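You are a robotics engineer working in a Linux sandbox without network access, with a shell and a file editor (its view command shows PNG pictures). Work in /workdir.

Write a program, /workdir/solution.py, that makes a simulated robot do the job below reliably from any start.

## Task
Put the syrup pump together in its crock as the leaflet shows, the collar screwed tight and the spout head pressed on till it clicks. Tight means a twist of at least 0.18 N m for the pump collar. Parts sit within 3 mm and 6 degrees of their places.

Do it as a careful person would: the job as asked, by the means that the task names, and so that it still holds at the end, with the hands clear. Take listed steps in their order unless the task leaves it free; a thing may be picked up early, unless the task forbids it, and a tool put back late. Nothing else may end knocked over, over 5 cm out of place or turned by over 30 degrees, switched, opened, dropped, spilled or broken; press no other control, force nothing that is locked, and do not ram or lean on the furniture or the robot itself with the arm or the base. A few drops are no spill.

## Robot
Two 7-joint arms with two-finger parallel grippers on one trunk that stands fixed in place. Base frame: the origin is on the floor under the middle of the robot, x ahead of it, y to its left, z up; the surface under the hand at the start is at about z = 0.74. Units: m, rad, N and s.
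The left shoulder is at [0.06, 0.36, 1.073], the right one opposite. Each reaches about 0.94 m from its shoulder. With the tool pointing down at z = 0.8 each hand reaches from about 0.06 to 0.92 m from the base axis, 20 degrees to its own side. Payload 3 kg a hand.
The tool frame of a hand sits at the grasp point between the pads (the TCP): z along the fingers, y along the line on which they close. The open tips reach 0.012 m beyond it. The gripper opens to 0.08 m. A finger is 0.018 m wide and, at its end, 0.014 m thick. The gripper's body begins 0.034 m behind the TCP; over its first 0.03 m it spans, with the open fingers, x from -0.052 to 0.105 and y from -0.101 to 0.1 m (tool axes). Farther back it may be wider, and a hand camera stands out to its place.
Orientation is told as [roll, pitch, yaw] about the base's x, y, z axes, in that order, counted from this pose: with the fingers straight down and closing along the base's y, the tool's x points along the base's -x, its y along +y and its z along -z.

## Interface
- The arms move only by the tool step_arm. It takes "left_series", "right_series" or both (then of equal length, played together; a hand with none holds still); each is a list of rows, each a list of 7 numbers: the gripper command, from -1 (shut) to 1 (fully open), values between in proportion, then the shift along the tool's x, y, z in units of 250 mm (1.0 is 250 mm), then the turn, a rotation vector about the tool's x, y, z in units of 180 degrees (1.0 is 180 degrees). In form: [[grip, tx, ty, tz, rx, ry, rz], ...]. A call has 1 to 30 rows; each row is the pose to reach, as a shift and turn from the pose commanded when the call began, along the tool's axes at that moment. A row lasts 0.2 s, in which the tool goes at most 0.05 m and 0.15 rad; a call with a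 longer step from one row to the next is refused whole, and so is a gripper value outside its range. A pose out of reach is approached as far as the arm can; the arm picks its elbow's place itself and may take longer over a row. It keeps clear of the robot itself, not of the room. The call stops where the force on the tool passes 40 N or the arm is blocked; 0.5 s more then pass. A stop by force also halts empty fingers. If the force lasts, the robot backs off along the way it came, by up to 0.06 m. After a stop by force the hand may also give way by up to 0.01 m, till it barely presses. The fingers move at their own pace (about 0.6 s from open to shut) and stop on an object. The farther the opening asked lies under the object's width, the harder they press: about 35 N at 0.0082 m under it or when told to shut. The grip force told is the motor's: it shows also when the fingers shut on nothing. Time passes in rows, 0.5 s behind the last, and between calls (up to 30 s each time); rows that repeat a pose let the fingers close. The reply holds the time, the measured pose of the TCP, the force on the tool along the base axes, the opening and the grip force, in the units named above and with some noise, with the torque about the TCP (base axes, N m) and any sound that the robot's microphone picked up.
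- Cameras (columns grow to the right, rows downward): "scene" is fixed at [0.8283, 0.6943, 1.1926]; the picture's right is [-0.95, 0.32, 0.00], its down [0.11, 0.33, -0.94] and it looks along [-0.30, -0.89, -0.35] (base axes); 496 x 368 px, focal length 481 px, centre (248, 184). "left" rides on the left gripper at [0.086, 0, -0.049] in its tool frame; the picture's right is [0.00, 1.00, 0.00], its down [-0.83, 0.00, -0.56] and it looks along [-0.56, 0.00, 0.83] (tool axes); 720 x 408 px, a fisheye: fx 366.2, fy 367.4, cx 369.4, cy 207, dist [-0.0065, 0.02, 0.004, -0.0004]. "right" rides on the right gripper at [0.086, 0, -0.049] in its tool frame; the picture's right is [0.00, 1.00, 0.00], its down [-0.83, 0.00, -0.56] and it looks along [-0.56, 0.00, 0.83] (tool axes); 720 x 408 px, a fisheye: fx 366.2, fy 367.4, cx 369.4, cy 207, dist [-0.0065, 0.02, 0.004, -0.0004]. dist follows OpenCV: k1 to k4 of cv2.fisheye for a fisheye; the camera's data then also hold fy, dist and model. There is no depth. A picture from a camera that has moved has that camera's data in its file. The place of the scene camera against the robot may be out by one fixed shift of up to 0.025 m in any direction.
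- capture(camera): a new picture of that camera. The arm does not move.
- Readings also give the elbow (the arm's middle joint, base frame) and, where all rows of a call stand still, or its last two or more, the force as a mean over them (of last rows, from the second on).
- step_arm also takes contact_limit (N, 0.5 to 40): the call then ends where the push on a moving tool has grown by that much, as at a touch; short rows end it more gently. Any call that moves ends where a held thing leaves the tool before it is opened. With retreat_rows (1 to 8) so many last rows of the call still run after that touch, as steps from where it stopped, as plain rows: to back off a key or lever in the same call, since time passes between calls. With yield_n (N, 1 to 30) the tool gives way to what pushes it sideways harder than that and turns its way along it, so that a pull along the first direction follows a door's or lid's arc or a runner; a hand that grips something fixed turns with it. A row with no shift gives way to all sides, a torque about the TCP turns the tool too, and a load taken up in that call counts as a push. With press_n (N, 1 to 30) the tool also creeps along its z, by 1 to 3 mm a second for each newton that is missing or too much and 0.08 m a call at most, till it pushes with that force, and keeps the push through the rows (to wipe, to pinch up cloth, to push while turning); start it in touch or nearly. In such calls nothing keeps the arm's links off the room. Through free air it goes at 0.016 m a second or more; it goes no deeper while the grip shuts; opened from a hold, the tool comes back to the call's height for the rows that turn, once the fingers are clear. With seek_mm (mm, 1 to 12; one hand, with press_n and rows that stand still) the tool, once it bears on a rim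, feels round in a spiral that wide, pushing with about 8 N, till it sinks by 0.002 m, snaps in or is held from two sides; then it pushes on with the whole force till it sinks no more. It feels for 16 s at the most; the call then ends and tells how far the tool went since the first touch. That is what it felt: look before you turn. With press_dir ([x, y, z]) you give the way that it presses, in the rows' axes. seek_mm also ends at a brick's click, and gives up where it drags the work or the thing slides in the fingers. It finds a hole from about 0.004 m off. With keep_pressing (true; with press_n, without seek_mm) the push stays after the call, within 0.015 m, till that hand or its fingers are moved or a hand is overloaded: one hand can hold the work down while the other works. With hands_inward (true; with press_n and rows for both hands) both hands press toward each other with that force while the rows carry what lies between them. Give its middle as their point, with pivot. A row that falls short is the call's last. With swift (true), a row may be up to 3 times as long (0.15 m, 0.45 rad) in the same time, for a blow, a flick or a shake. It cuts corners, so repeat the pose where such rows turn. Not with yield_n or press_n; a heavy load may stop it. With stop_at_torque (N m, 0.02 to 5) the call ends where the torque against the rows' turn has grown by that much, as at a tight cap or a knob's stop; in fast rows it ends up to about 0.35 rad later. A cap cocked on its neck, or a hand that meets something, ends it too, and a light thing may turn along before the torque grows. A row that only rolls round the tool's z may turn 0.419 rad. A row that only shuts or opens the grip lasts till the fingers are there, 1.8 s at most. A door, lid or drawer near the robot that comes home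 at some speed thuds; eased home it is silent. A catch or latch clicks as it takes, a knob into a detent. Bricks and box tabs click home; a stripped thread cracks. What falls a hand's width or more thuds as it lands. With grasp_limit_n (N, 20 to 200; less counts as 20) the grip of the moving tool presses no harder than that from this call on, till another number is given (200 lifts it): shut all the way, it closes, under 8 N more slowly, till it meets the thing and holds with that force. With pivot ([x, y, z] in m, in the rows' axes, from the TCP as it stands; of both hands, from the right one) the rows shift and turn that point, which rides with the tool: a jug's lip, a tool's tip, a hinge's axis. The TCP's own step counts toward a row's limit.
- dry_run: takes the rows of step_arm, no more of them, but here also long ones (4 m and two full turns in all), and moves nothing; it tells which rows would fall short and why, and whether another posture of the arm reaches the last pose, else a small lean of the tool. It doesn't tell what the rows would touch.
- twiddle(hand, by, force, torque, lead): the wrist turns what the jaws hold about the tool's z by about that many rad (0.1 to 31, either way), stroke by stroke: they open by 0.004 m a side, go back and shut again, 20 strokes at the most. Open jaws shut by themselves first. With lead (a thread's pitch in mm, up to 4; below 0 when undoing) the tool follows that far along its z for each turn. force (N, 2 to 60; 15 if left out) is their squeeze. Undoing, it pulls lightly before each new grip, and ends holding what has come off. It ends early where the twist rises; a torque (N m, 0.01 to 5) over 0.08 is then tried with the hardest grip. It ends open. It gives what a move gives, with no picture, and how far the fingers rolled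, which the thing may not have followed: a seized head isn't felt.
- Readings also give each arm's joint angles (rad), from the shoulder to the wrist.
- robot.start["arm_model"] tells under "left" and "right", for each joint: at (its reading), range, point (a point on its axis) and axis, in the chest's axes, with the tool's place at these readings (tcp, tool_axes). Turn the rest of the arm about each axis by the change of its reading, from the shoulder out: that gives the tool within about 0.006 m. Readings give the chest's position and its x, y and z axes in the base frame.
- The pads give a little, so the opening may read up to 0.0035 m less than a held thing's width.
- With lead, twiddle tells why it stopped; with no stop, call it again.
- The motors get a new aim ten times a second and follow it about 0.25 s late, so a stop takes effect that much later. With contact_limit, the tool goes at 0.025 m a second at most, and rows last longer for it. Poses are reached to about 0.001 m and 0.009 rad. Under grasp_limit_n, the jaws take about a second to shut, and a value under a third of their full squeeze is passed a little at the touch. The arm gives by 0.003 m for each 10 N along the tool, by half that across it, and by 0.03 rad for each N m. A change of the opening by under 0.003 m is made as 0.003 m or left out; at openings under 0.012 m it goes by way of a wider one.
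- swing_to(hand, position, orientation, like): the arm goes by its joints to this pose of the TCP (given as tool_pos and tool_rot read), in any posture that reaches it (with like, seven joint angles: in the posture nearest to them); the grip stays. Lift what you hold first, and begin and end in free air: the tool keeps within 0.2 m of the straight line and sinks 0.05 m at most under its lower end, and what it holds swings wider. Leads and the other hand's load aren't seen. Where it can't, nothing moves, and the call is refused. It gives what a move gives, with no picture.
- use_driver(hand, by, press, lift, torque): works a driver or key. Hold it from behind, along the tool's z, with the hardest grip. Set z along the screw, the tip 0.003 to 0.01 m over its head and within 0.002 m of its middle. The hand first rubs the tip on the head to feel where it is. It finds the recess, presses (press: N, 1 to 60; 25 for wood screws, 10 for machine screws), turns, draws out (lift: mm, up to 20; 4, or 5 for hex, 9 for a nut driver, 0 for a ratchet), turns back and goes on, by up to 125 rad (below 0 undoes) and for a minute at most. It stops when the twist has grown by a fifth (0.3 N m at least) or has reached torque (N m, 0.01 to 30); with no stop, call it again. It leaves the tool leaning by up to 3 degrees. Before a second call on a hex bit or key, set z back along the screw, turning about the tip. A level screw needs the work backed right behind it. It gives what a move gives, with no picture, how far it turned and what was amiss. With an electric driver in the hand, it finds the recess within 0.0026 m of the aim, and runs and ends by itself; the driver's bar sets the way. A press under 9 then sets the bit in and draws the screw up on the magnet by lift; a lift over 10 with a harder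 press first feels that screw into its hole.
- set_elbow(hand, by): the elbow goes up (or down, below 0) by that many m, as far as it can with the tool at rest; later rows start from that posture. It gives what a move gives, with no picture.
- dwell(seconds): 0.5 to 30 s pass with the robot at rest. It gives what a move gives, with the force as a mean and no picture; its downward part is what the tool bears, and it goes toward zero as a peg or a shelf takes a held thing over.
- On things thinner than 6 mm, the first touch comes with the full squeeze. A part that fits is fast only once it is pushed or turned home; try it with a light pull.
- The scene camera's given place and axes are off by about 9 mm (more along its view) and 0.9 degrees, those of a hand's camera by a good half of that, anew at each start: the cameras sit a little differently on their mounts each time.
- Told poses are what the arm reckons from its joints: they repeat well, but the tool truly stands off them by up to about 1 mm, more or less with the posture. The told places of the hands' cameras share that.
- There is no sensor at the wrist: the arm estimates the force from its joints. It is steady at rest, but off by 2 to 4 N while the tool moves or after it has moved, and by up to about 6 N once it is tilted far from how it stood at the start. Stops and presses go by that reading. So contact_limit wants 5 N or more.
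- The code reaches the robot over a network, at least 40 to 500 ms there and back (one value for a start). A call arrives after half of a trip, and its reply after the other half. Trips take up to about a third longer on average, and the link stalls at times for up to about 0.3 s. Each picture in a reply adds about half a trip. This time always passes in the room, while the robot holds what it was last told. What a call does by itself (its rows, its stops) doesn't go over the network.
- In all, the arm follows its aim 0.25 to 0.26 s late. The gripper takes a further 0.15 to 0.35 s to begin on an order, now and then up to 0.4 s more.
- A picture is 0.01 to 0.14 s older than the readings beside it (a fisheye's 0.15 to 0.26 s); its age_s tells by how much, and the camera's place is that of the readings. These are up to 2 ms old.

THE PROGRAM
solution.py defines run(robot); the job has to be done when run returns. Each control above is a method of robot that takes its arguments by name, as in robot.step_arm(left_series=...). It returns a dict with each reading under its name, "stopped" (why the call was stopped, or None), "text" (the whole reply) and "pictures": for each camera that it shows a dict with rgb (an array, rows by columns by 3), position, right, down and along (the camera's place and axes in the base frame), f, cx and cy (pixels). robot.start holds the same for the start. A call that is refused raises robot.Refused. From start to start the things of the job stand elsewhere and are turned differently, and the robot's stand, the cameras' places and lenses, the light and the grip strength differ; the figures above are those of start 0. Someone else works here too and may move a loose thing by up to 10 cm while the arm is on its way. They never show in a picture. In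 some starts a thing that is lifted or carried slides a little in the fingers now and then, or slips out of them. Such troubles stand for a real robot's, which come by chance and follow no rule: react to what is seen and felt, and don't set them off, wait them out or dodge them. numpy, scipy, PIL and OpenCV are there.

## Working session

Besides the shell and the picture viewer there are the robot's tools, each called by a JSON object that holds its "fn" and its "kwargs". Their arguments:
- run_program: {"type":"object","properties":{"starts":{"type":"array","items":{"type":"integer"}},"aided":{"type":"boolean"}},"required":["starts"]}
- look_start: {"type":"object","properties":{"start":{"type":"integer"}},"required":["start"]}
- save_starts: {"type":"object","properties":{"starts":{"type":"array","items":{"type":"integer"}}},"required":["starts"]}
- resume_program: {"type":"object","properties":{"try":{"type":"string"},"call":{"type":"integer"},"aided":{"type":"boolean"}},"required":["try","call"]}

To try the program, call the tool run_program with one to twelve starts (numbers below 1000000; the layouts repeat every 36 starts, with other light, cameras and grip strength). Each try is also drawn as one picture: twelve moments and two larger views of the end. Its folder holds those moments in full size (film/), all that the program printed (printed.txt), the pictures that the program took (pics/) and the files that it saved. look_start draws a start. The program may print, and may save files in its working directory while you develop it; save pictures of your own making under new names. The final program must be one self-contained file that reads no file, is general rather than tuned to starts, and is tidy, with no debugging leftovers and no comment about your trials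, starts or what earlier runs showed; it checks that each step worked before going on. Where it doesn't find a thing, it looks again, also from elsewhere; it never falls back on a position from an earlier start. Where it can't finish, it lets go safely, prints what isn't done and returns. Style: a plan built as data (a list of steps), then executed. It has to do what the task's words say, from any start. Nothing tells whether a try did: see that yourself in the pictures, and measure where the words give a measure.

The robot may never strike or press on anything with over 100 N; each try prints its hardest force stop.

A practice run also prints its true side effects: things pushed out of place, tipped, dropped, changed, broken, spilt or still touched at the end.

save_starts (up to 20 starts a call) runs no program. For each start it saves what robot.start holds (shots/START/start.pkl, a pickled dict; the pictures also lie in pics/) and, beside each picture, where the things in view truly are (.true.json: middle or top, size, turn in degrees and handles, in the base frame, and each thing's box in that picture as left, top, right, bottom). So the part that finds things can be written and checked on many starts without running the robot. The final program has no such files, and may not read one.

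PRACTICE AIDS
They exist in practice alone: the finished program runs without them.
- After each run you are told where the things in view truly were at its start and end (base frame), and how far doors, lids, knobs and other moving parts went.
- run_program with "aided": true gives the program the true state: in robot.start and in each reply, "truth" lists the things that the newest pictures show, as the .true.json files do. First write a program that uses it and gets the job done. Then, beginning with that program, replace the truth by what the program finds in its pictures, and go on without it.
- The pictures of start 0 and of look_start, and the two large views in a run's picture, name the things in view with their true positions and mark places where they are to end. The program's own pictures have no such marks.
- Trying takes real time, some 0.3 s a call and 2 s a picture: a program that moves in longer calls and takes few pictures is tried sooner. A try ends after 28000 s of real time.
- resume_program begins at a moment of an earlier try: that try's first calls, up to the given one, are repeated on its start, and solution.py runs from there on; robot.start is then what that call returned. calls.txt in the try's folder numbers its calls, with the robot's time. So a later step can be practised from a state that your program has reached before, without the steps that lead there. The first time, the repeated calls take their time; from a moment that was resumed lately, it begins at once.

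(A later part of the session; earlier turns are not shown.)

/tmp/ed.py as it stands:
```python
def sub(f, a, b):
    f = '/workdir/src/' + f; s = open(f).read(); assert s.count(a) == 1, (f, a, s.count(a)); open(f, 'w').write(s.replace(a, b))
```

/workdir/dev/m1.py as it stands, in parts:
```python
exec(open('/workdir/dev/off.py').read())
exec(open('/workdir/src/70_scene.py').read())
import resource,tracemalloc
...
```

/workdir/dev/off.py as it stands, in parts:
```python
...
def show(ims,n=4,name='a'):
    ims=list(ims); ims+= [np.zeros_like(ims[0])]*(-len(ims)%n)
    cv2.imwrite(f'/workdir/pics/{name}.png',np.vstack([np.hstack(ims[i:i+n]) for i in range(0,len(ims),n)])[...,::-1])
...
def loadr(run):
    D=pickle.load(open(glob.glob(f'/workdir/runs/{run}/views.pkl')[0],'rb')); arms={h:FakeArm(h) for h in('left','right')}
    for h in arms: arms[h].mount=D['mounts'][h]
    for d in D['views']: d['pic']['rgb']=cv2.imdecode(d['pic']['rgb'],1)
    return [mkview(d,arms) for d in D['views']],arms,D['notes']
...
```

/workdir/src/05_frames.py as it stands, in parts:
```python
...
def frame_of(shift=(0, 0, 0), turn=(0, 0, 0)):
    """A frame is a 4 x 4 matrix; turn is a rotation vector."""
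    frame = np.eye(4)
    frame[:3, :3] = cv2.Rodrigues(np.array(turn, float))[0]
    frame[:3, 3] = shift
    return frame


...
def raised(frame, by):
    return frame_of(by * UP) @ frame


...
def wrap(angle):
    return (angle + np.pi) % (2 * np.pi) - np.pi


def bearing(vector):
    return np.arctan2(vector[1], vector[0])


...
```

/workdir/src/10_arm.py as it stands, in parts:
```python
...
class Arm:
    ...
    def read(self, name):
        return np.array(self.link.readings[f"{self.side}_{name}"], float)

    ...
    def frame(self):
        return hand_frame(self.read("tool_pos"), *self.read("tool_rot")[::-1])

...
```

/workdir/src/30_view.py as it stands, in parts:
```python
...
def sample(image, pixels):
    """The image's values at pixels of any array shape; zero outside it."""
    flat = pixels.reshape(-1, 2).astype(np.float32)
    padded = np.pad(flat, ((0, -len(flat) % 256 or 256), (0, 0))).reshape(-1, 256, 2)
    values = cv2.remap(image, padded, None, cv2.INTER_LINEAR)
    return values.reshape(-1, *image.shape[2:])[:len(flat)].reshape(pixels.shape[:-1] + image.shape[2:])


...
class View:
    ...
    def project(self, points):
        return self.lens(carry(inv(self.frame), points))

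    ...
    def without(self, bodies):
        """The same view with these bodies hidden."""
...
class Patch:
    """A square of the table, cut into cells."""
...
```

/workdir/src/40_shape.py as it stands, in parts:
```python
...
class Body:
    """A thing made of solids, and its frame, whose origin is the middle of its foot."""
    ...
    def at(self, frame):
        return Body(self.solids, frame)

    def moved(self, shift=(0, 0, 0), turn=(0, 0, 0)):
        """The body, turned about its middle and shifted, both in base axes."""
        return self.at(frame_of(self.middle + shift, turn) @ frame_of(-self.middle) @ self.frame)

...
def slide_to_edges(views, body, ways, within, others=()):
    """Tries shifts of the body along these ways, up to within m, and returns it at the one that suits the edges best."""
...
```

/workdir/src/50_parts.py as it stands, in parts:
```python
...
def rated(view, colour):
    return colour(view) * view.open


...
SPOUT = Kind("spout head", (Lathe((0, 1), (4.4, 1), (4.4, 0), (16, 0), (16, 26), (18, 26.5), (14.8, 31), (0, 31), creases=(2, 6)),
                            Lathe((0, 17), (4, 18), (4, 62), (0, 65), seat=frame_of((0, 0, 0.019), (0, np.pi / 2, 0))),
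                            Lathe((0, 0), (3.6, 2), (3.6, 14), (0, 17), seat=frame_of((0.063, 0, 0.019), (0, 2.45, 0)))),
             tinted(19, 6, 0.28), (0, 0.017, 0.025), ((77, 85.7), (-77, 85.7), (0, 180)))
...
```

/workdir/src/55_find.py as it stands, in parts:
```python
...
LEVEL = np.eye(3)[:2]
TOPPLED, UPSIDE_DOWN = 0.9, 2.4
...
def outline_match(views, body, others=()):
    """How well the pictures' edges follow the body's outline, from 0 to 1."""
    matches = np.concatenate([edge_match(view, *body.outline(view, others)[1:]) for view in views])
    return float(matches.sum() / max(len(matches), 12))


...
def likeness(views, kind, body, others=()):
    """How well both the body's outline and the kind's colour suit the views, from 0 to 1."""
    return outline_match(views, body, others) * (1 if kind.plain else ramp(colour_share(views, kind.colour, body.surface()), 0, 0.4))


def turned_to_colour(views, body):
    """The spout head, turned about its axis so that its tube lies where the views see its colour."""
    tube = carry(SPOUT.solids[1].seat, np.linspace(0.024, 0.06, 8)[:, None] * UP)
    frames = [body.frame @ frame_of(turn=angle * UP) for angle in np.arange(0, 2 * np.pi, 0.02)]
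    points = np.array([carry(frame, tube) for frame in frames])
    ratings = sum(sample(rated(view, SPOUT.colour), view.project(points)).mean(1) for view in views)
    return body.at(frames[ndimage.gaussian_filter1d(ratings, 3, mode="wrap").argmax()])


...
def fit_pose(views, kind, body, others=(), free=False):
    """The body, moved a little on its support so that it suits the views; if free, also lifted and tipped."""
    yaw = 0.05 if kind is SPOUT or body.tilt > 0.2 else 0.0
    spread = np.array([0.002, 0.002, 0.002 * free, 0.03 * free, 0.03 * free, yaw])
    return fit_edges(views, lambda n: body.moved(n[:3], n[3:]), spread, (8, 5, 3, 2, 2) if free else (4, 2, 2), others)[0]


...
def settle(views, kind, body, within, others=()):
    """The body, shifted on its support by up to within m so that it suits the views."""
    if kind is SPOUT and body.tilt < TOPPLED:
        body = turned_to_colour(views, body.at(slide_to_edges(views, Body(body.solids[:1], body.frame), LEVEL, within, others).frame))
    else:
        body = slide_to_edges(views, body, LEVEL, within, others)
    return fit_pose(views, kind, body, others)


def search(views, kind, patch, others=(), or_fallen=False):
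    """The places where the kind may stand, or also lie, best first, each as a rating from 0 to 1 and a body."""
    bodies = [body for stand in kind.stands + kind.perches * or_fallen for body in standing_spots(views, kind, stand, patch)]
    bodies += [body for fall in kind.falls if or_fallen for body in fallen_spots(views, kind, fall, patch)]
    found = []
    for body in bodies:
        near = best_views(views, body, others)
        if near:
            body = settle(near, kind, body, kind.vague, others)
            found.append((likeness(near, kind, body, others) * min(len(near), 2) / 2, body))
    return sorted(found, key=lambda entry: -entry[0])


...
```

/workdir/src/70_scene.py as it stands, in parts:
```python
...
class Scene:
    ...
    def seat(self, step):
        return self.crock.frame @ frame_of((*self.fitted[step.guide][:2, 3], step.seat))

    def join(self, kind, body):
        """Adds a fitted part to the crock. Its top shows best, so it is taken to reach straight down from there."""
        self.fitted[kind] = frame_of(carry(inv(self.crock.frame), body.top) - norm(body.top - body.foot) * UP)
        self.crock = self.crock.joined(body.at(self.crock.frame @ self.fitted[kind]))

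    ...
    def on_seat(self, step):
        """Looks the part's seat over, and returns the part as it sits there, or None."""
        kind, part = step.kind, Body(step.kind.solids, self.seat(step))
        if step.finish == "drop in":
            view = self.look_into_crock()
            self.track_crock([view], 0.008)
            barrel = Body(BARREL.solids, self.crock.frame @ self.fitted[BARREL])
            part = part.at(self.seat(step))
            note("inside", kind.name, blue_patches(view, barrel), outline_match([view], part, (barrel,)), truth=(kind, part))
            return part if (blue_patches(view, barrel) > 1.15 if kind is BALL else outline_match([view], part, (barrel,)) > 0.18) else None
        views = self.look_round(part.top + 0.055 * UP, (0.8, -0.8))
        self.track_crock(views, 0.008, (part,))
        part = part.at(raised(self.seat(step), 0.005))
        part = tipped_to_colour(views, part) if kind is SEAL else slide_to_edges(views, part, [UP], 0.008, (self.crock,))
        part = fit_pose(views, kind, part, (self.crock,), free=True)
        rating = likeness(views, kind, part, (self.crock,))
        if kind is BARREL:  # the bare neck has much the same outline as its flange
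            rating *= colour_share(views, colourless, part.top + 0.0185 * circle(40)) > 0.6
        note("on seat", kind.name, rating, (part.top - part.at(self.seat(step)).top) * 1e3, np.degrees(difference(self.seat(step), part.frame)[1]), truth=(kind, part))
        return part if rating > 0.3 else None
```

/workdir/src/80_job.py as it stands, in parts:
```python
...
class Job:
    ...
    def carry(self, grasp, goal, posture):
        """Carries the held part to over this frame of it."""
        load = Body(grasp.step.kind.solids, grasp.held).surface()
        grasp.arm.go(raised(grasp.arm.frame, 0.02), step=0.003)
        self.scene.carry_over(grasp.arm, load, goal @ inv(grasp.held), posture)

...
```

```bash
cd /workdir; cat dev/off.py dev/v.py dev/st.py; cat src/40_shape.py | sed -n 1,220p
```

```text
"""offline harness: execs the src modules, loads saved views"""
import glob,pickle,sys,time
for f in sorted(glob.glob('/workdir/src/[0-6]*.py')): exec(compile(open(f).read(),f,'exec'))
np.set_printoptions(precision=4,suppress=True,linewidth=200)
cv2.setNumThreads(1)
class FakeLink:
    def __init__(s,k=0): s.readings=pickle.load(open(f'/workdir/shots/{k}/start.pkl','rb'))
def FakeArm(side): return Arm(FakeLink(),side)
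def mkview(d,arms):
    h=d['hand']; a=arms[h]; p=d['pose'] if 'pose' in d else np.array([*d['pos'],*d['rot']]); a.link.readings.update({h+'_tool_pos':p[:3],h+'_tool_rot':p[3:],h+'_opening':d['w']}); v=View(d['pic'],a); v.tag=d.get('tag'); v.p=p; v.w=d['w']; v.d=d; return v
def load(s):
    D=pickle.load(open(sorted(glob.glob(f'/workdir/runs/*_start{s}/data.pkl'))[-1],'rb')); arms={h:FakeArm(h) for h in('left','right')}
    return [mkview(d,arms) for d in D['views']],arms,D['T']
STARTS=[2,5,6,7,8,12,13,18,22,24,32,34]
def overlay(view,bodies,size=300,zoom=None,others=()):
    P=np.vstack([b.outline(view,[o for o in (*bodies,*others) if o is not b])[1] for b in bodies])
    if not len(P): return np.zeros((size,size,3),'u1')
    c=(P.min(0)+P.max(0))/2; z=zoom or size/(np.ptp(P,axis=0).max()+16)
    M=np.array([[-z,0,size/2+z*c[0]],[0,-z,size/2+z*c[1]]])
    im=cv2.warpAffine(view.rgb,M,(size,size),flags=cv2.INTER_CUBIC)
    for p in P@M[:,:2].T+M[:,2]: cv2.circle(im,(int(p[0]*16),int(p[1]*16)),14,(255,0,255),-1,cv2.LINE_AA,4)
    return im
def show(ims,n=4,name='a'):
    ims=list(ims); ims+= [np.zeros_like(ims[0])]*(-len(ims)%n)
    cv2.imwrite(f'/workdir/pics/{name}.png',np.vstack([np.hstack(ims[i:i+n]) for i in range(0,len(ims),n)])[...,::-1])
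def loadc(s):
    V,arms,T=load(s); M=pickle.load(open('/workdir/dev/mounts.pkl','rb'))[s]
    for h in arms: arms[h].mount=M[0][h]
    return V,arms,T
def tomo(items,rr,zr,res=0.25,nang=72):
    r=np.arange(rr[0],rr[1],res)/1e3; z=np.arange(zr[1],zr[0],-res)/1e3; acc=np.zeros((len(z),len(r))); cnt=acc+1e-3
    an=np.linspace(0,2*np.pi,nang,endpoint=False); U=np.stack([np.cos(an),np.sin(an),0*an],-1); Tn=np.stack([-np.sin(an),np.cos(an),0*an],-1)
    for v,fr in items:
        P=carry(fr,r[None,:,None,None]*U+z[:,None,None,None]*UP); p=v.project(P); t=unit(v.project(P[::4,::4]+1e-4*Tn@fr[:3,:3].T)-p[::4,::4]); t=np.repeat(np.repeat(t,4,0),4,1)[:len(z),:len(r)]
        n=t[...,::-1]*[1,-1]; g=[np.linalg.norm(sample(v.smooth,p+(k+.5)*n)-sample(v.smooth,p+(k-.5)*n),axis=-1) for k in(-1.5,0,1.5)]
        e=(g[1]-0.5*(g[0]+g[2]))/(np.maximum(np.maximum(g[0],g[2]),g[1])+4*v.grain); ok=v.shows(p); acc+=(e*ok).sum(-1); cnt+=ok.sum(-1)
    return acc/cnt,r*1e3,z*1e3
def tomo_img(a,r,z,zoom=2,peaks=True):
    from scipy.ndimage import maximum_filter
    im=cv2.applyColorMap(np.clip(a/a.max()*255,0,255).astype('u1'),cv2.COLORMAP_INFERNO)[...,::-1]; im=np.ascontiguousarray(cv2.resize(im,None,fx=zoom,fy=zoom))
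    pk=np.argwhere((a==maximum_filter(a,7))&(a>0.25*a.max())); pk=sorted(pk,key=lambda p:-a[p[0],p[1]])[:10]
    print([(float(round(r[j],2)),float(round(z[i],2)),float(round(a[i,j],2))) for i,j in pk])
    for i,j in pk: cv2.putText(im,f'{r[j]:.1f},{z[i]:.1f}',(int(j*zoom)+4,int(i*zoom)),0,0.38,(0,255,255))
    return im
KN={'syrup crock':CROCK,'neck seal':SEAL,'pump barrel':BARREL,'valve ball':BALL,'pump spring':SPRING,'pump plunger':PLUNGER,'portion ring':RING,'pump collar':COLLAR,'spout head':SPOUT}
def true_body(T,n):
    t=T[n]; P=np.array([*t['centre'][:2],0.756 if n=='neck seal' else 0.74]); d=np.radians(t['yaw']-90)
    if n=='spout head': P=P-0.028*np.array([np.cos(d),np.sin(d),0])
    return Body(KN[n].solids,frame_of(P,(0,0,d)))
def loadr(run):
    D=pickle.load(open(glob.glob(f'/workdir/runs/{run}/views.pkl')[0],'rb')); arms={h:FakeArm(h) for h in('left','right')}
    for h in arms: arms[h].mount=D['mounts'][h]
    for d in D['views']: d['pic']['rgb']=cv2.imdecode(d['pic']['rgb'],1)
    return [mkview(d,arms) for d in D['views']],arms,D['notes']
def crop(v,P,size=400,zoom=2.5):
    c=v.project(np.array(P,float)); M=np.array([[-zoom,0,size/2+zoom*c[0]],[0,-zoom,size/2+zoom*c[1]]]); return cv2.warpAffine(v.rgb,M,(size,size),flags=cv2.INTER_CUBIC)
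def note(*a,**k): pass
exec(open('/workdir/dev/off.py').read())
# v.py run zoom idx[:name] ...
ims=[]
for a in sys.argv[1:]:
    if '_start' in a: V,arms,N=loadr(a); continue
    if a.startswith('z'): zoom=float(a[1:]); continue
    i,_,n=a.partition(':'); v=V[int(i)]; P=v.hand[:3,3] if not n else (lambda t:[*t['centre'][:2],t['foot_top_z'][1]])([t for k,t in v.d['T'].items() if n in k][0])
    ims.append(crop(v,P,zoom=zoom)); cv2.putText(ims[-1],a,(4,14),0,0.5,(255,255,0))
show(ims,min(4,len(ims)))
"""offline: load a saved state into a Job"""
import glob,pickle,sys,time
for f in sorted(glob.glob('/workdir/src/*.py')): exec(compile(open(f).read(),f,'exec'))
np.set_printoptions(precision=4,suppress=True,linewidth=200)
def note(*a,**k): pass
KINDS={k.name:k for k in (CROCK,BLOCK,REST,*(s.kind for s in PLAN))}
class R:
    Refused=KeyError
    def __init__(s): s.start=pickle.load(open('/workdir/shots/0/start.pkl','rb'))
def state(path):
    D=pickle.load(open(path,'rb')); r=R(); r.start['arm_model']=D['model']; J=Job(r); S=J.scene
    S.crock=S.crock.at(D['crock'])
    for n,f in D['fitted'].items():
        if n!='crock': S.join(KINDS[n],Body(KINDS[n].solids,D['crock']@f))
    S.loose={KINDS[n]:Body(KINDS[n].solids,f) for n,f in D['loose'].items()}; S.clutter,S.on_table=D['clutter'],D['on_table']; S.stands={KINDS[n]:Body(KINDS[n].solids,f) for n,f in D['stands'].items()}
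    J.to_do=J.to_do[-D['left']:]; J.failed=D['failed']; J.T=D['T']
    return J
def top(S,extra=(),name='a',c=None,sc=1000):
    import matplotlib; 
def plan_img(S,extra=(),sc=900):
    im=np.full((900,900,3),255,'u1'); c=S.crock.foot
    def px(P): return np.c_[450-(P[:,1]-c[1])*sc,450-(P[:,0]-c[0])*sc].astype(int)
    for P in (S.clutter,S.solid_points()):
        P=P[np.argsort(P[:,2])]
        col=cv2.applyColorMap(np.clip((P[:,2]-.74)/.3*255,0,255).astype('u1')[:,None],cv2.COLORMAP_JET)[:,0] if len(P) else []
        for p,k in zip(px(P),col): cv2.circle(im,tuple(map(int,p)),1,tuple(map(int,k)),-1)
    for P in extra: cv2.polylines(im,[px(P).astype(np.int32)],False,(0,0,0),1)
    return im
# ---------------------------------------------------------------- shapes and their outlines


def circle(count):
    angles = np.linspace(0, 2 * np.pi, count, endpoint=False)
    return np.column_stack([np.cos(angles), np.sin(angles), 0 * angles])


class Lathe:
    """A round solid. Its profile lists (radius, height) in mm, from the bottom up the outside and down the inside.

    Only the corners listed in creases show as lines on the solid; the others show where they bound it.
    """

    def __init__(self, *profile, creases=(), seat=np.eye(4)):
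        self.profile = np.array(profile, float) / 1000
        self.creases, self.seat = creases, seat

    @cached_property
    def surface(self):
        rings = []
        for start, end in zip(self.profile, self.profile[1:]):
            for radius, height in np.linspace(start, end, int(norm(end - start) / 0.005) + 2):
                rings.append(radius * circle(int(2 * np.pi * radius / 0.005) + 4) + height * UP)
        return np.vstack(rings)

    def hides(self, points, eye):
        """Whether the solid lies between the points and the eye, all in its own frame."""
        rays = unit(eye - points)
        slope = np.where(np.abs(rays[:, 2:]) < 1e-4, 1e-4, rays[:, 2:])
        (radius, height), (widen, rise) = self.profile[:-1].T, np.diff(self.profile, axis=0).T
        start, pace = (height - points[:, 2:]) / slope, rise / slope
        first = points[:, None, :2] + start[..., None] * rays[:, None, :2]
        drift = pace[..., None] * rays[:, None, :2]
        a = (drift ** 2).sum(2) - widen ** 2 + 1e-15
        b = (first * drift).sum(2) - radius * widen
        c = (first ** 2).sum(2) - radius ** 2
        root = np.sqrt(np.maximum(b * b - a * c, 0))
        shares = np.stack([-b - root, -b + root]) / a
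        return ((root > 0) & (shares >= 0) & (shares <= 1) & (start + shares * pace > 0.0007)).any((0, 2))

    def outline(self, eye, spacing):
        """Points and tangents of the rims, and of the lines where the sides turn away from the eye."""
        points, tangents = [], []
        sides = np.diff(self.profile, axis=0)
        for k, (radius, height) in enumerate(self.profile[:-1]):
            if radius > 0:
                outward = circle(int(np.clip(2 * np.pi * radius / spacing, 16, 120)))
                facing = [rise * (outward @ eye - radius) > widen * (eye[2] - height) for widen, rise in sides[[k - 1, k]]]
                outward = outward[(facing[0] != facing[1]) | (k in self.creases)]
                points.append(radius * outward + height * UP)
                tangents.append(np.cross(UP, outward))
        for (r0, z0), (r1, z1) in zip(self.profile, self.profile[1:]):
            cosine = (r0 + (r1 - r0) * (eye[2] - z0) / (z1 - z0)) / (np.hypot(*eye[:2]) + 1e-9) if z1 > z0 else 2
            if abs(cosine) < 1:
                count = int(np.clip(round(np.hypot(r1 - r0, z1 - z0) / spacing), 1, 30))
                shares = (np.arange(count)[:, None] + 0.5) / count
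                for angle in np.arctan2(eye[1], eye[0]) + np.array([-1, 1]) * np.arccos(cosine):
                    low, high = (np.array([r * np.cos(angle), r * np.sin(angle), z]) for r, z in ((r0, z0), (r1, z1)))
                    points.append(low + shares * (high - low))
                    tangents.append(np.tile(unit(high - low), (count, 1)))
        return np.vstack(points or [np.zeros((0, 3))]), np.vstack(tangents or [np.zeros((0, 3))])


class Sphere(Lathe):
    def __init__(self, radius):
        super().__init__(*[(radius * np.sin(angle), radius - radius * np.cos(angle)) for angle in np.linspace(0, np.pi, 9)])
        self.radius = radius / 1000

    def outline(self, eye, spacing):
        toward = unit(eye - self.radius * UP)
        outward = Rotation.align_vectors(toward, UP)[0].apply(circle(24))
        return self.radius * (UP + outward), np.cross(toward, outward)


class Box:
    """A solid that only has to be avoided, told by points all over its top and on that top's rim."""
    seat = np.eye(4)

    def __init__(self, back, front, half, height):
        along, across = np.meshgrid(np.linspace(back, front, int((front - back) / 0.004)), np.linspace(-half, half, int(half / 0.002)))
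        top = np.dstack([along, across, np.full_like(along, height)])
        self.rim, self.surface = np.vstack([top[0, ::2], top[-1, ::2], top[::2, 0], top[::2, -1]]), top.reshape(-1, 3)


@dataclass
class Body:
    """A thing made of solids, and its frame, whose origin is the middle of its foot."""
    solids: tuple
    frame: np.ndarray

    @property
    def foot(self):
        return self.frame[:3, 3]

    @property
    def top(self):
        return carry(self.frame, self.solids[0].profile[:, 1].max() * UP)

    @property
    def middle(self):
        return (self.foot + self.top) / 2

    @property
    def tilt(self):
        return np.arccos(np.clip(self.frame[2, 2], -1, 1))

    def at(self, frame):
        return Body(self.solids, frame)

    def moved(self, shift=(0, 0, 0), turn=(0, 0, 0)):
        """The body, turned about its middle and shifted, both in base axes."""
        return self.at(frame_of(self.middle + shift, turn) @ frame_of(-self.middle) @ self.frame)

    def joined(self, other):
        """This body with the other one fixed to it."""
        added = [copy(solid) for solid in other.solids]
        for solid in added:
            solid.seat = inv(self.frame) @ other.frame @ solid.seat
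        return Body((*self.solids, *added), self.frame)

    def surface(self):
        return np.vstack([carry(self.frame @ solid.seat, solid.surface) for solid in self.solids])

    def hides(self, points, eye):
        hidden = np.zeros(len(points), bool)
        for solid in self.solids:
            inward = inv(self.frame @ solid.seat)
            hidden |= solid.hides(carry(inward, points), carry(inward, eye))
        return hidden

    def contour(self, eye, spacing):
        """Points and tangents of the outline for this eye, hidden or not, in the body's frame."""
        points, tangents = [], []
        for solid in self.solids:
            own = solid.outline(carry(inv(self.frame @ solid.seat), eye), spacing)
            points.append(carry(solid.seat, own[0]))
            tangents.append(own[1] @ solid.seat[:3, :3].T)
        return np.vstack(points), np.vstack(tangents)

    def outline(self, view, others=()):
        """The visible outline: points in the body's frame, their pixels, and the normals there in the picture."""
        eye = view.frame[:3, 3]
        points, tangents = self.contour(eye, 3 * norm(eye - self.foot) / view.focal[0])
        placed = carry(self.frame, points)
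        pixels = view.project(placed)
        along = unit(view.project(carry(self.frame, points + 1e-4 * tangents)) - pixels)
        seen = view.shows(pixels)
        for body in (self, *others):
            seen[seen] = ~body.hides(placed[seen], eye)
        return points[seen], pixels[seen], along[seen, ::-1] * [1, -1]


def edge_match(view, pixels, normals, blur=0.0):
    """How well the picture has edges (0 to 1) at these pixels across these normals."""
    edges = cv2.GaussianBlur(view.edges, (0, 0), blur) if blur else view.edges
    return (sample(edges, pixels) * doubled(normals)).sum(-1)


def nearest_edges(view, pixels, normals, reach):
    """How far along each normal the best edge within reach lies, in pixels, and how clear it is (0 to 1)."""
    steps = np.arange(-reach - 1, reach + 1.1, 0.5)
    sideways = normals[:, None, None, ::-1] * [-1, 1] * np.array([-1, 0, 1])[:, None]
    colours = sample(view.smooth, pixels[:, None, None] + steps[:, None, None] * normals[:, None, None] + sideways).mean(2)
    slope = norm(colours[:, 2:] - colours[:, :-2], axis=2)
    before, here, after = slope[:, :-2], slope[:, 1:-1], slope[:, 2:]
    clear = here ** 2 / (here ** 2 + (4 * view.grain) ** 2) * ((here >= before) & (here > after))
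    best = (clear * np.sqrt(here) / (1 + 2 * (steps[2:-2] / reach) ** 2)).argmax(1)
    pick = np.arange(len(pixels)), best
    bend = np.minimum(before[pick] - 2 * here[pick] + after[pick], -1e-6)
    return steps[2:-2][best] + np.clip(0.25 * (before[pick] - after[pick]) / bend, -0.5, 0.5), clear[pick]


def fit_edges(views, arrange, spread, reaches, others=()):
    """Finds the numbers for which the outline lies on the pictures' edges.

    arrange(numbers) returns the body and may also set a camera's mount; spread tells how far from zero each number
    is likely to be. Returns the body and the share of its outline that has an edge.
    """
    numbers, share = np.zeros(len(spread)), 0.0
    for reach in reaches:
        body = arrange(numbers * spread)
        marks, weights = [], []
        for view in views:
            points, pixels, normals = body.outline(view, others)
            offsets, clear = nearest_edges(view, pixels, normals, reach)
            marks.append((view, points, pixels + offsets[:, None] * normals, normals))
            weights.append(clear)
        weights = np.concatenate(weights)
        if len(weights) < 8:
            return body, 0.0

        def misses(trial):
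            frame = arrange(trial * spread).frame
            return np.concatenate([((view.project(carry(frame, points)) - found) * normals).sum(1) for view, points, found, normals in marks])

        miss = misses(numbers)
        slopes = np.column_stack([(misses(numbers + 1e-3 * one) - miss) * 1e3 for one in np.eye(len(spread))])
        change = np.zeros(len(spread))
        for scale in np.geomspace(reach, max(reach / 5, 0.4), 6):
            trust = weights / (1 + ((miss + slopes @ change) / scale) ** 2) ** 2
            change = -np.linalg.solve(slopes.T * trust @ slopes + np.eye(len(spread)), slopes.T * trust @ miss + numbers)
        numbers = numbers + change
        share = float(np.mean(weights * (np.abs(miss + slopes @ change) < 1.0)))
    return arrange(numbers * spread), share


def slide_to_edges(views, body, ways, within, others=()):
    """Tries shifts of the body along these ways, up to within m, and returns it at the one that suits the edges best."""
    pixel = min(norm(view.frame[:3, 3] - body.foot) / view.focal[0] for view in views)
    step = max(pixel, within / 16)
    steps = np.arange(-within, within + step / 2, step)
    shifts = np.stack(np.meshgrid(*[steps] * len(ways)), -1).reshape(-1, len(ways))
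    total = np.zeros(len(shifts))
    for view in views:
        points, pixels, normals = body.outline(view, others)
        placed = carry(body.frame, points)
        moves = np.stack([(view.project(placed + 1e-3 * way) - pixels) * 1e3 for way in ways])
        total += edge_match(view, pixels + np.tensordot(shifts, moves, 1), normals, 0.5 * step / pixel).sum(1)
    return body.moved(shifts[total.argmax()] @ ways)
```

```bash
cd /workdir; cat > /tmp/a.py <<'E'
exec(open('/workdir/dev/off.py').read())
V,arms,N=loadr('065_start32')
ims=[]
for i in (84,85,86,87,89,90):
    v=V[i]; r=(rated(v,SPOUT.colour)*255).astype('u1')
    ims+= [cv2.resize(v.rgb,(480,272)), cv2.resize(np.dstack([r]*3),(480,272))]
show(ims,4)
E
python3 /tmp/a.py
```

```text
(no output)
```

View /workdir/pics/a.png

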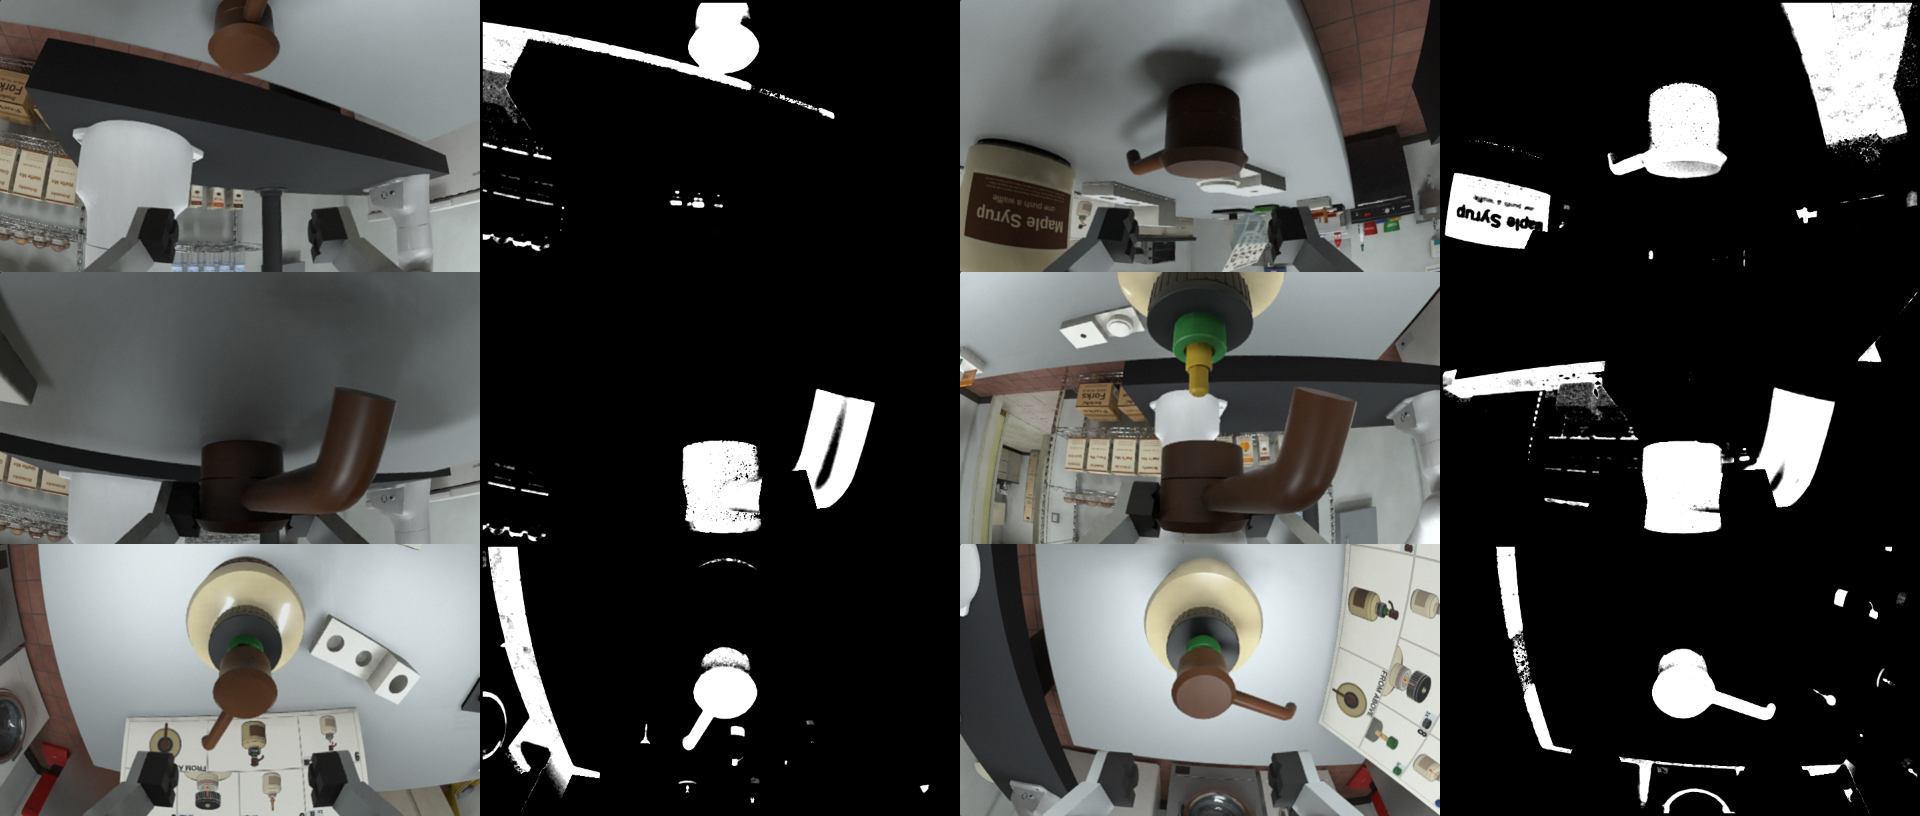

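```bash
cd /workdir; cp -r src src_bak4; cat dev/ed.py; cat > /tmp/e.py <<'E'
exec(open('dev/ed.py').read())
sub('55_find.py','''    points = np.array([carry(frame, tube) for frame in frames])
    ratings = sum(sample(rated(view, SPOUT.colour), view.project(points)).mean(1) for view in views)
    return body.at(frames[ndimage.gaussian_filter1d(ratings, 3, mode="wrap").argmax()])
''','''    points, head = np.array([carry(frame, tube) for frame in frames]), Body(body.solids[:1], body.frame)
    ratings = sum(sample(rated(view, SPOUT.colour) * view.without([head]).open, view.project(points)).mean(1) for view in views)
    narrow, broad = (ndimage.gaussian_filter1d(ratings, width, mode="wrap") for width in (3, 20))
    return body.at(frames[(narrow - broad).argmax()])
''')
sub('55_find.py','''    if kind is SPOUT and body.tilt < TOPPLED:
        body = turned_to_colour(views, body.at(slide_to_edges(views, Body(body.solids[:1], body.frame), LEVEL, within, others).frame))
    else:
        body = slide_to_edges(views, body, LEVEL, within, others)
    return fit_pose(views, kind, body, others)
''','''    return fit_pose(views, kind, slide_to_edges(views, body, LEVEL, within, others), others)
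''')
sub('55_find.py','''        if near:
            body = settle(''','''        if near and kind is SPOUT and body.tilt < TOPPLED:
            body = turned_to_colour(near, body.at(slide_to_edges(near, Body(body.solids[:1], body.frame), LEVEL, kind.vague, others).frame))
        if near:
            body = settle(''')
sub('70_scene.py','''        part = part.at(raised(self.seat(step), 0.005))
''','''        part = part.at(raised(self.seat(step), 0.005))
        part = turned_to_colour(views, part) if kind is SPOUT else part
''')
E
python3 /tmp/e.py; ls runs/*/views.pkl | wc -l; grep -l "on seat spout" runs/*/log.txt | tr '\n' ' '
```

```text
def sub(f, a, b):
    f = '/workdir/src/' + f; s = open(f).read(); assert s.count(a) == 1, (f, a, s.count(a)); open(f, 'w').write(s.replace(a, b))
57
runs/040_start1/log.txt runs/040_start3/log.txt runs/040_start9/log.txt runs/041_start2/log.txt runs/063_start20/log.txt runs/063_start23/log.txt runs/063_start26/log.txt runs/063_start31/log.txt runs/063_start33/log.txt runs/064_start19/log.txt runs/064_start22/log.txt runs/064_start28/log.txt runs/064_start32/log.txt runs/064_start35/log.txt runs/065_start10/log.txt runs/065_start11/log.txt runs/065_start15/log.txt runs/065_start32/log.txt runs/065_start4/log.txt 
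```

```bash
cd /workdir; cat > /tmp/a.py <<'E'
exec(open('/workdir/dev/off.py').read())
import re,os
rng=np.random.default_rng(0)
def tb(T,z=None):
    t=T['spout head']; d=np.radians(t['yaw']-90); P=np.array([*t['centre'][:2],t['centre'][2]-0.0155])-0.028*np.array([np.cos(d),np.sin(d),0]); return Body(SPOUT.solids,frame_of(P,(0,0,d)))
def dy(a,b): return round(float(np.degrees(wrap(bearing(a.frame[:3,0])-bearing(b.frame[:3,0])))),1)
for run in sys.argv[1:]:
    V,arms,N=loadr(run); out=[run]
    for n in N:
        m=re.match(r'\[\d+\|\d+\|v(\d+)\] (found|confirm|gripped|on seat) spout',n)
        if not m: continue
        i,w=int(m[1]),m[2]; v=V[i]; t=tb(v.d['T'])
        if w=='found':
            r,b=search(V[max(0,i-23):i+1],SPOUT,Patch(t.foot,0.1,0.002))[0]; out.append(f'F{r:.2f}/{dy(b,t)}')
        elif w=='on seat':
            b=turned_to_colour(V[i-1:i+1],t.moved((0.001,0,0.005)).at(frame_of(t.foot+[0.001,0,0.005],(0,0,rng.uniform(0,6))))); b=fit_pose(V[i-1:i+1],SPOUT,b,free=True); out.append(f'S{likeness(V[i-1:i+1],SPOUT,b):.2f}/{dy(b,t)}')
        else:
            s=[]
            for k in (-1,1):
                b=t.at(frame_of((0.001*k,0.001,0))@t.frame@frame_of(turn=(0,0,0.03*k))); b=settle([v],SPOUT,b,0.005 if w=='confirm' else 0.002); s.append(f'{dy(b,t)}')
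            out.append(f'{w[0]}{outline_match([v],b):.2f}/'+','.join(s))
    print(*out,flush=True)
E
R=$(grep -l "on seat spout" runs/06*/log.txt | cut -d/ -f2); set -- $R; (python3 /tmp/a.py ${@:1:8} > /tmp/o1 2>&1 &) ; python3 /tmp/a.py ${@:9}; sleep 15; cat /tmp/o1
```

```text
064_start32 F0.72/-0.4 F0.80/0.3 F0.79/-0.1 F0.79/-0.2 F0.79/-0.0 F0.79/0.0 F0.79/-0.0 F0.80/0.3 S0.73/-0.1
064_start35 F0.78/0.6 c0.76/-2.6,1.1 c0.75/-2.0,0.9 g0.50/-1.4,0.7 S0.69/-0.4
065_start10 F0.64/0.0 F0.61/0.9 F0.69/0.9 c0.78/-0.5,0.4 c0.69/-1.5,1.2 g0.38/-1.3,1.4 S0.68/0.4
065_start11 F0.74/0.1 F0.74/0.1 c0.68/-0.6,0.6 c0.65/-0.6,0.4 g0.34/-1.0,1.4 S0.61/0.2
065_start15 F0.76/-0.0 c0.71/0.1,0.2 c0.61/-1.1,0.5 g0.42/-0.8,1.0 S0.66/-0.5
065_start32 F0.72/-0.5 c0.71/-1.4,1.6 c0.71/-0.5,-0.5 g0.19/-2.3,2.3 S0.74/0.1
065_start4 F0.80/-0.0 F0.79/-0.5 c0.80/-0.2,0.2 c0.59/-1.3,1.6 g0.46/-1.0,0.8 S0.74/0.5
063_start20 F0.79/-0.0 c0.78/-0.5,0.5 c0.74/-0.4,0.5 g0.51/-1.6,0.5 S0.70/0.4
063_start23 F0.73/-0.5 F0.69/0.0 c0.70/-0.3,-0.0 c0.56/-0.4,0.8 g0.36/-0.7,1.5 S0.70/0.1
063_start26 F0.72/-0.4 F0.75/-0.3 c0.59/-0.5,1.7 c0.52/-1.1,1.3 g0.48/-0.8,0.8 S0.65/-0.6
063_start31 F0.78/-0.2 F0.81/-0.1 c0.79/-0.4,0.4 c0.65/-0.6,1.0 g0.47/-1.1,1.1 S0.67/0.7
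063_start33 F0.74/0.4 F0.76/0.5 c0.75/0.0,1.0 c0.71/-1.8,0.8 g0.38/-1.4,1.3 S0.63/-0.3
064_start19 F0.76/0.3 F0.76/0.4 c0.77/0.7,0.8 c0.74/-0.0,0.5 g0.50/-0.8,0.8 S0.67/-0.2
064_start22 F0.74/0.1 F0.77/0.2 F0.77/0.0 c0.77/-0.4,0.4 c0.64/-0.5,2.1 g0.54/-0.5,2.2 S0.68/-0.2
064_start28 F0.78/0.8 F0.77/0.6 c0.79/-0.0,0.9 c0.74/-1.6,0.7 g0.56/-1.5,0.7 S0.67/-0.4
```

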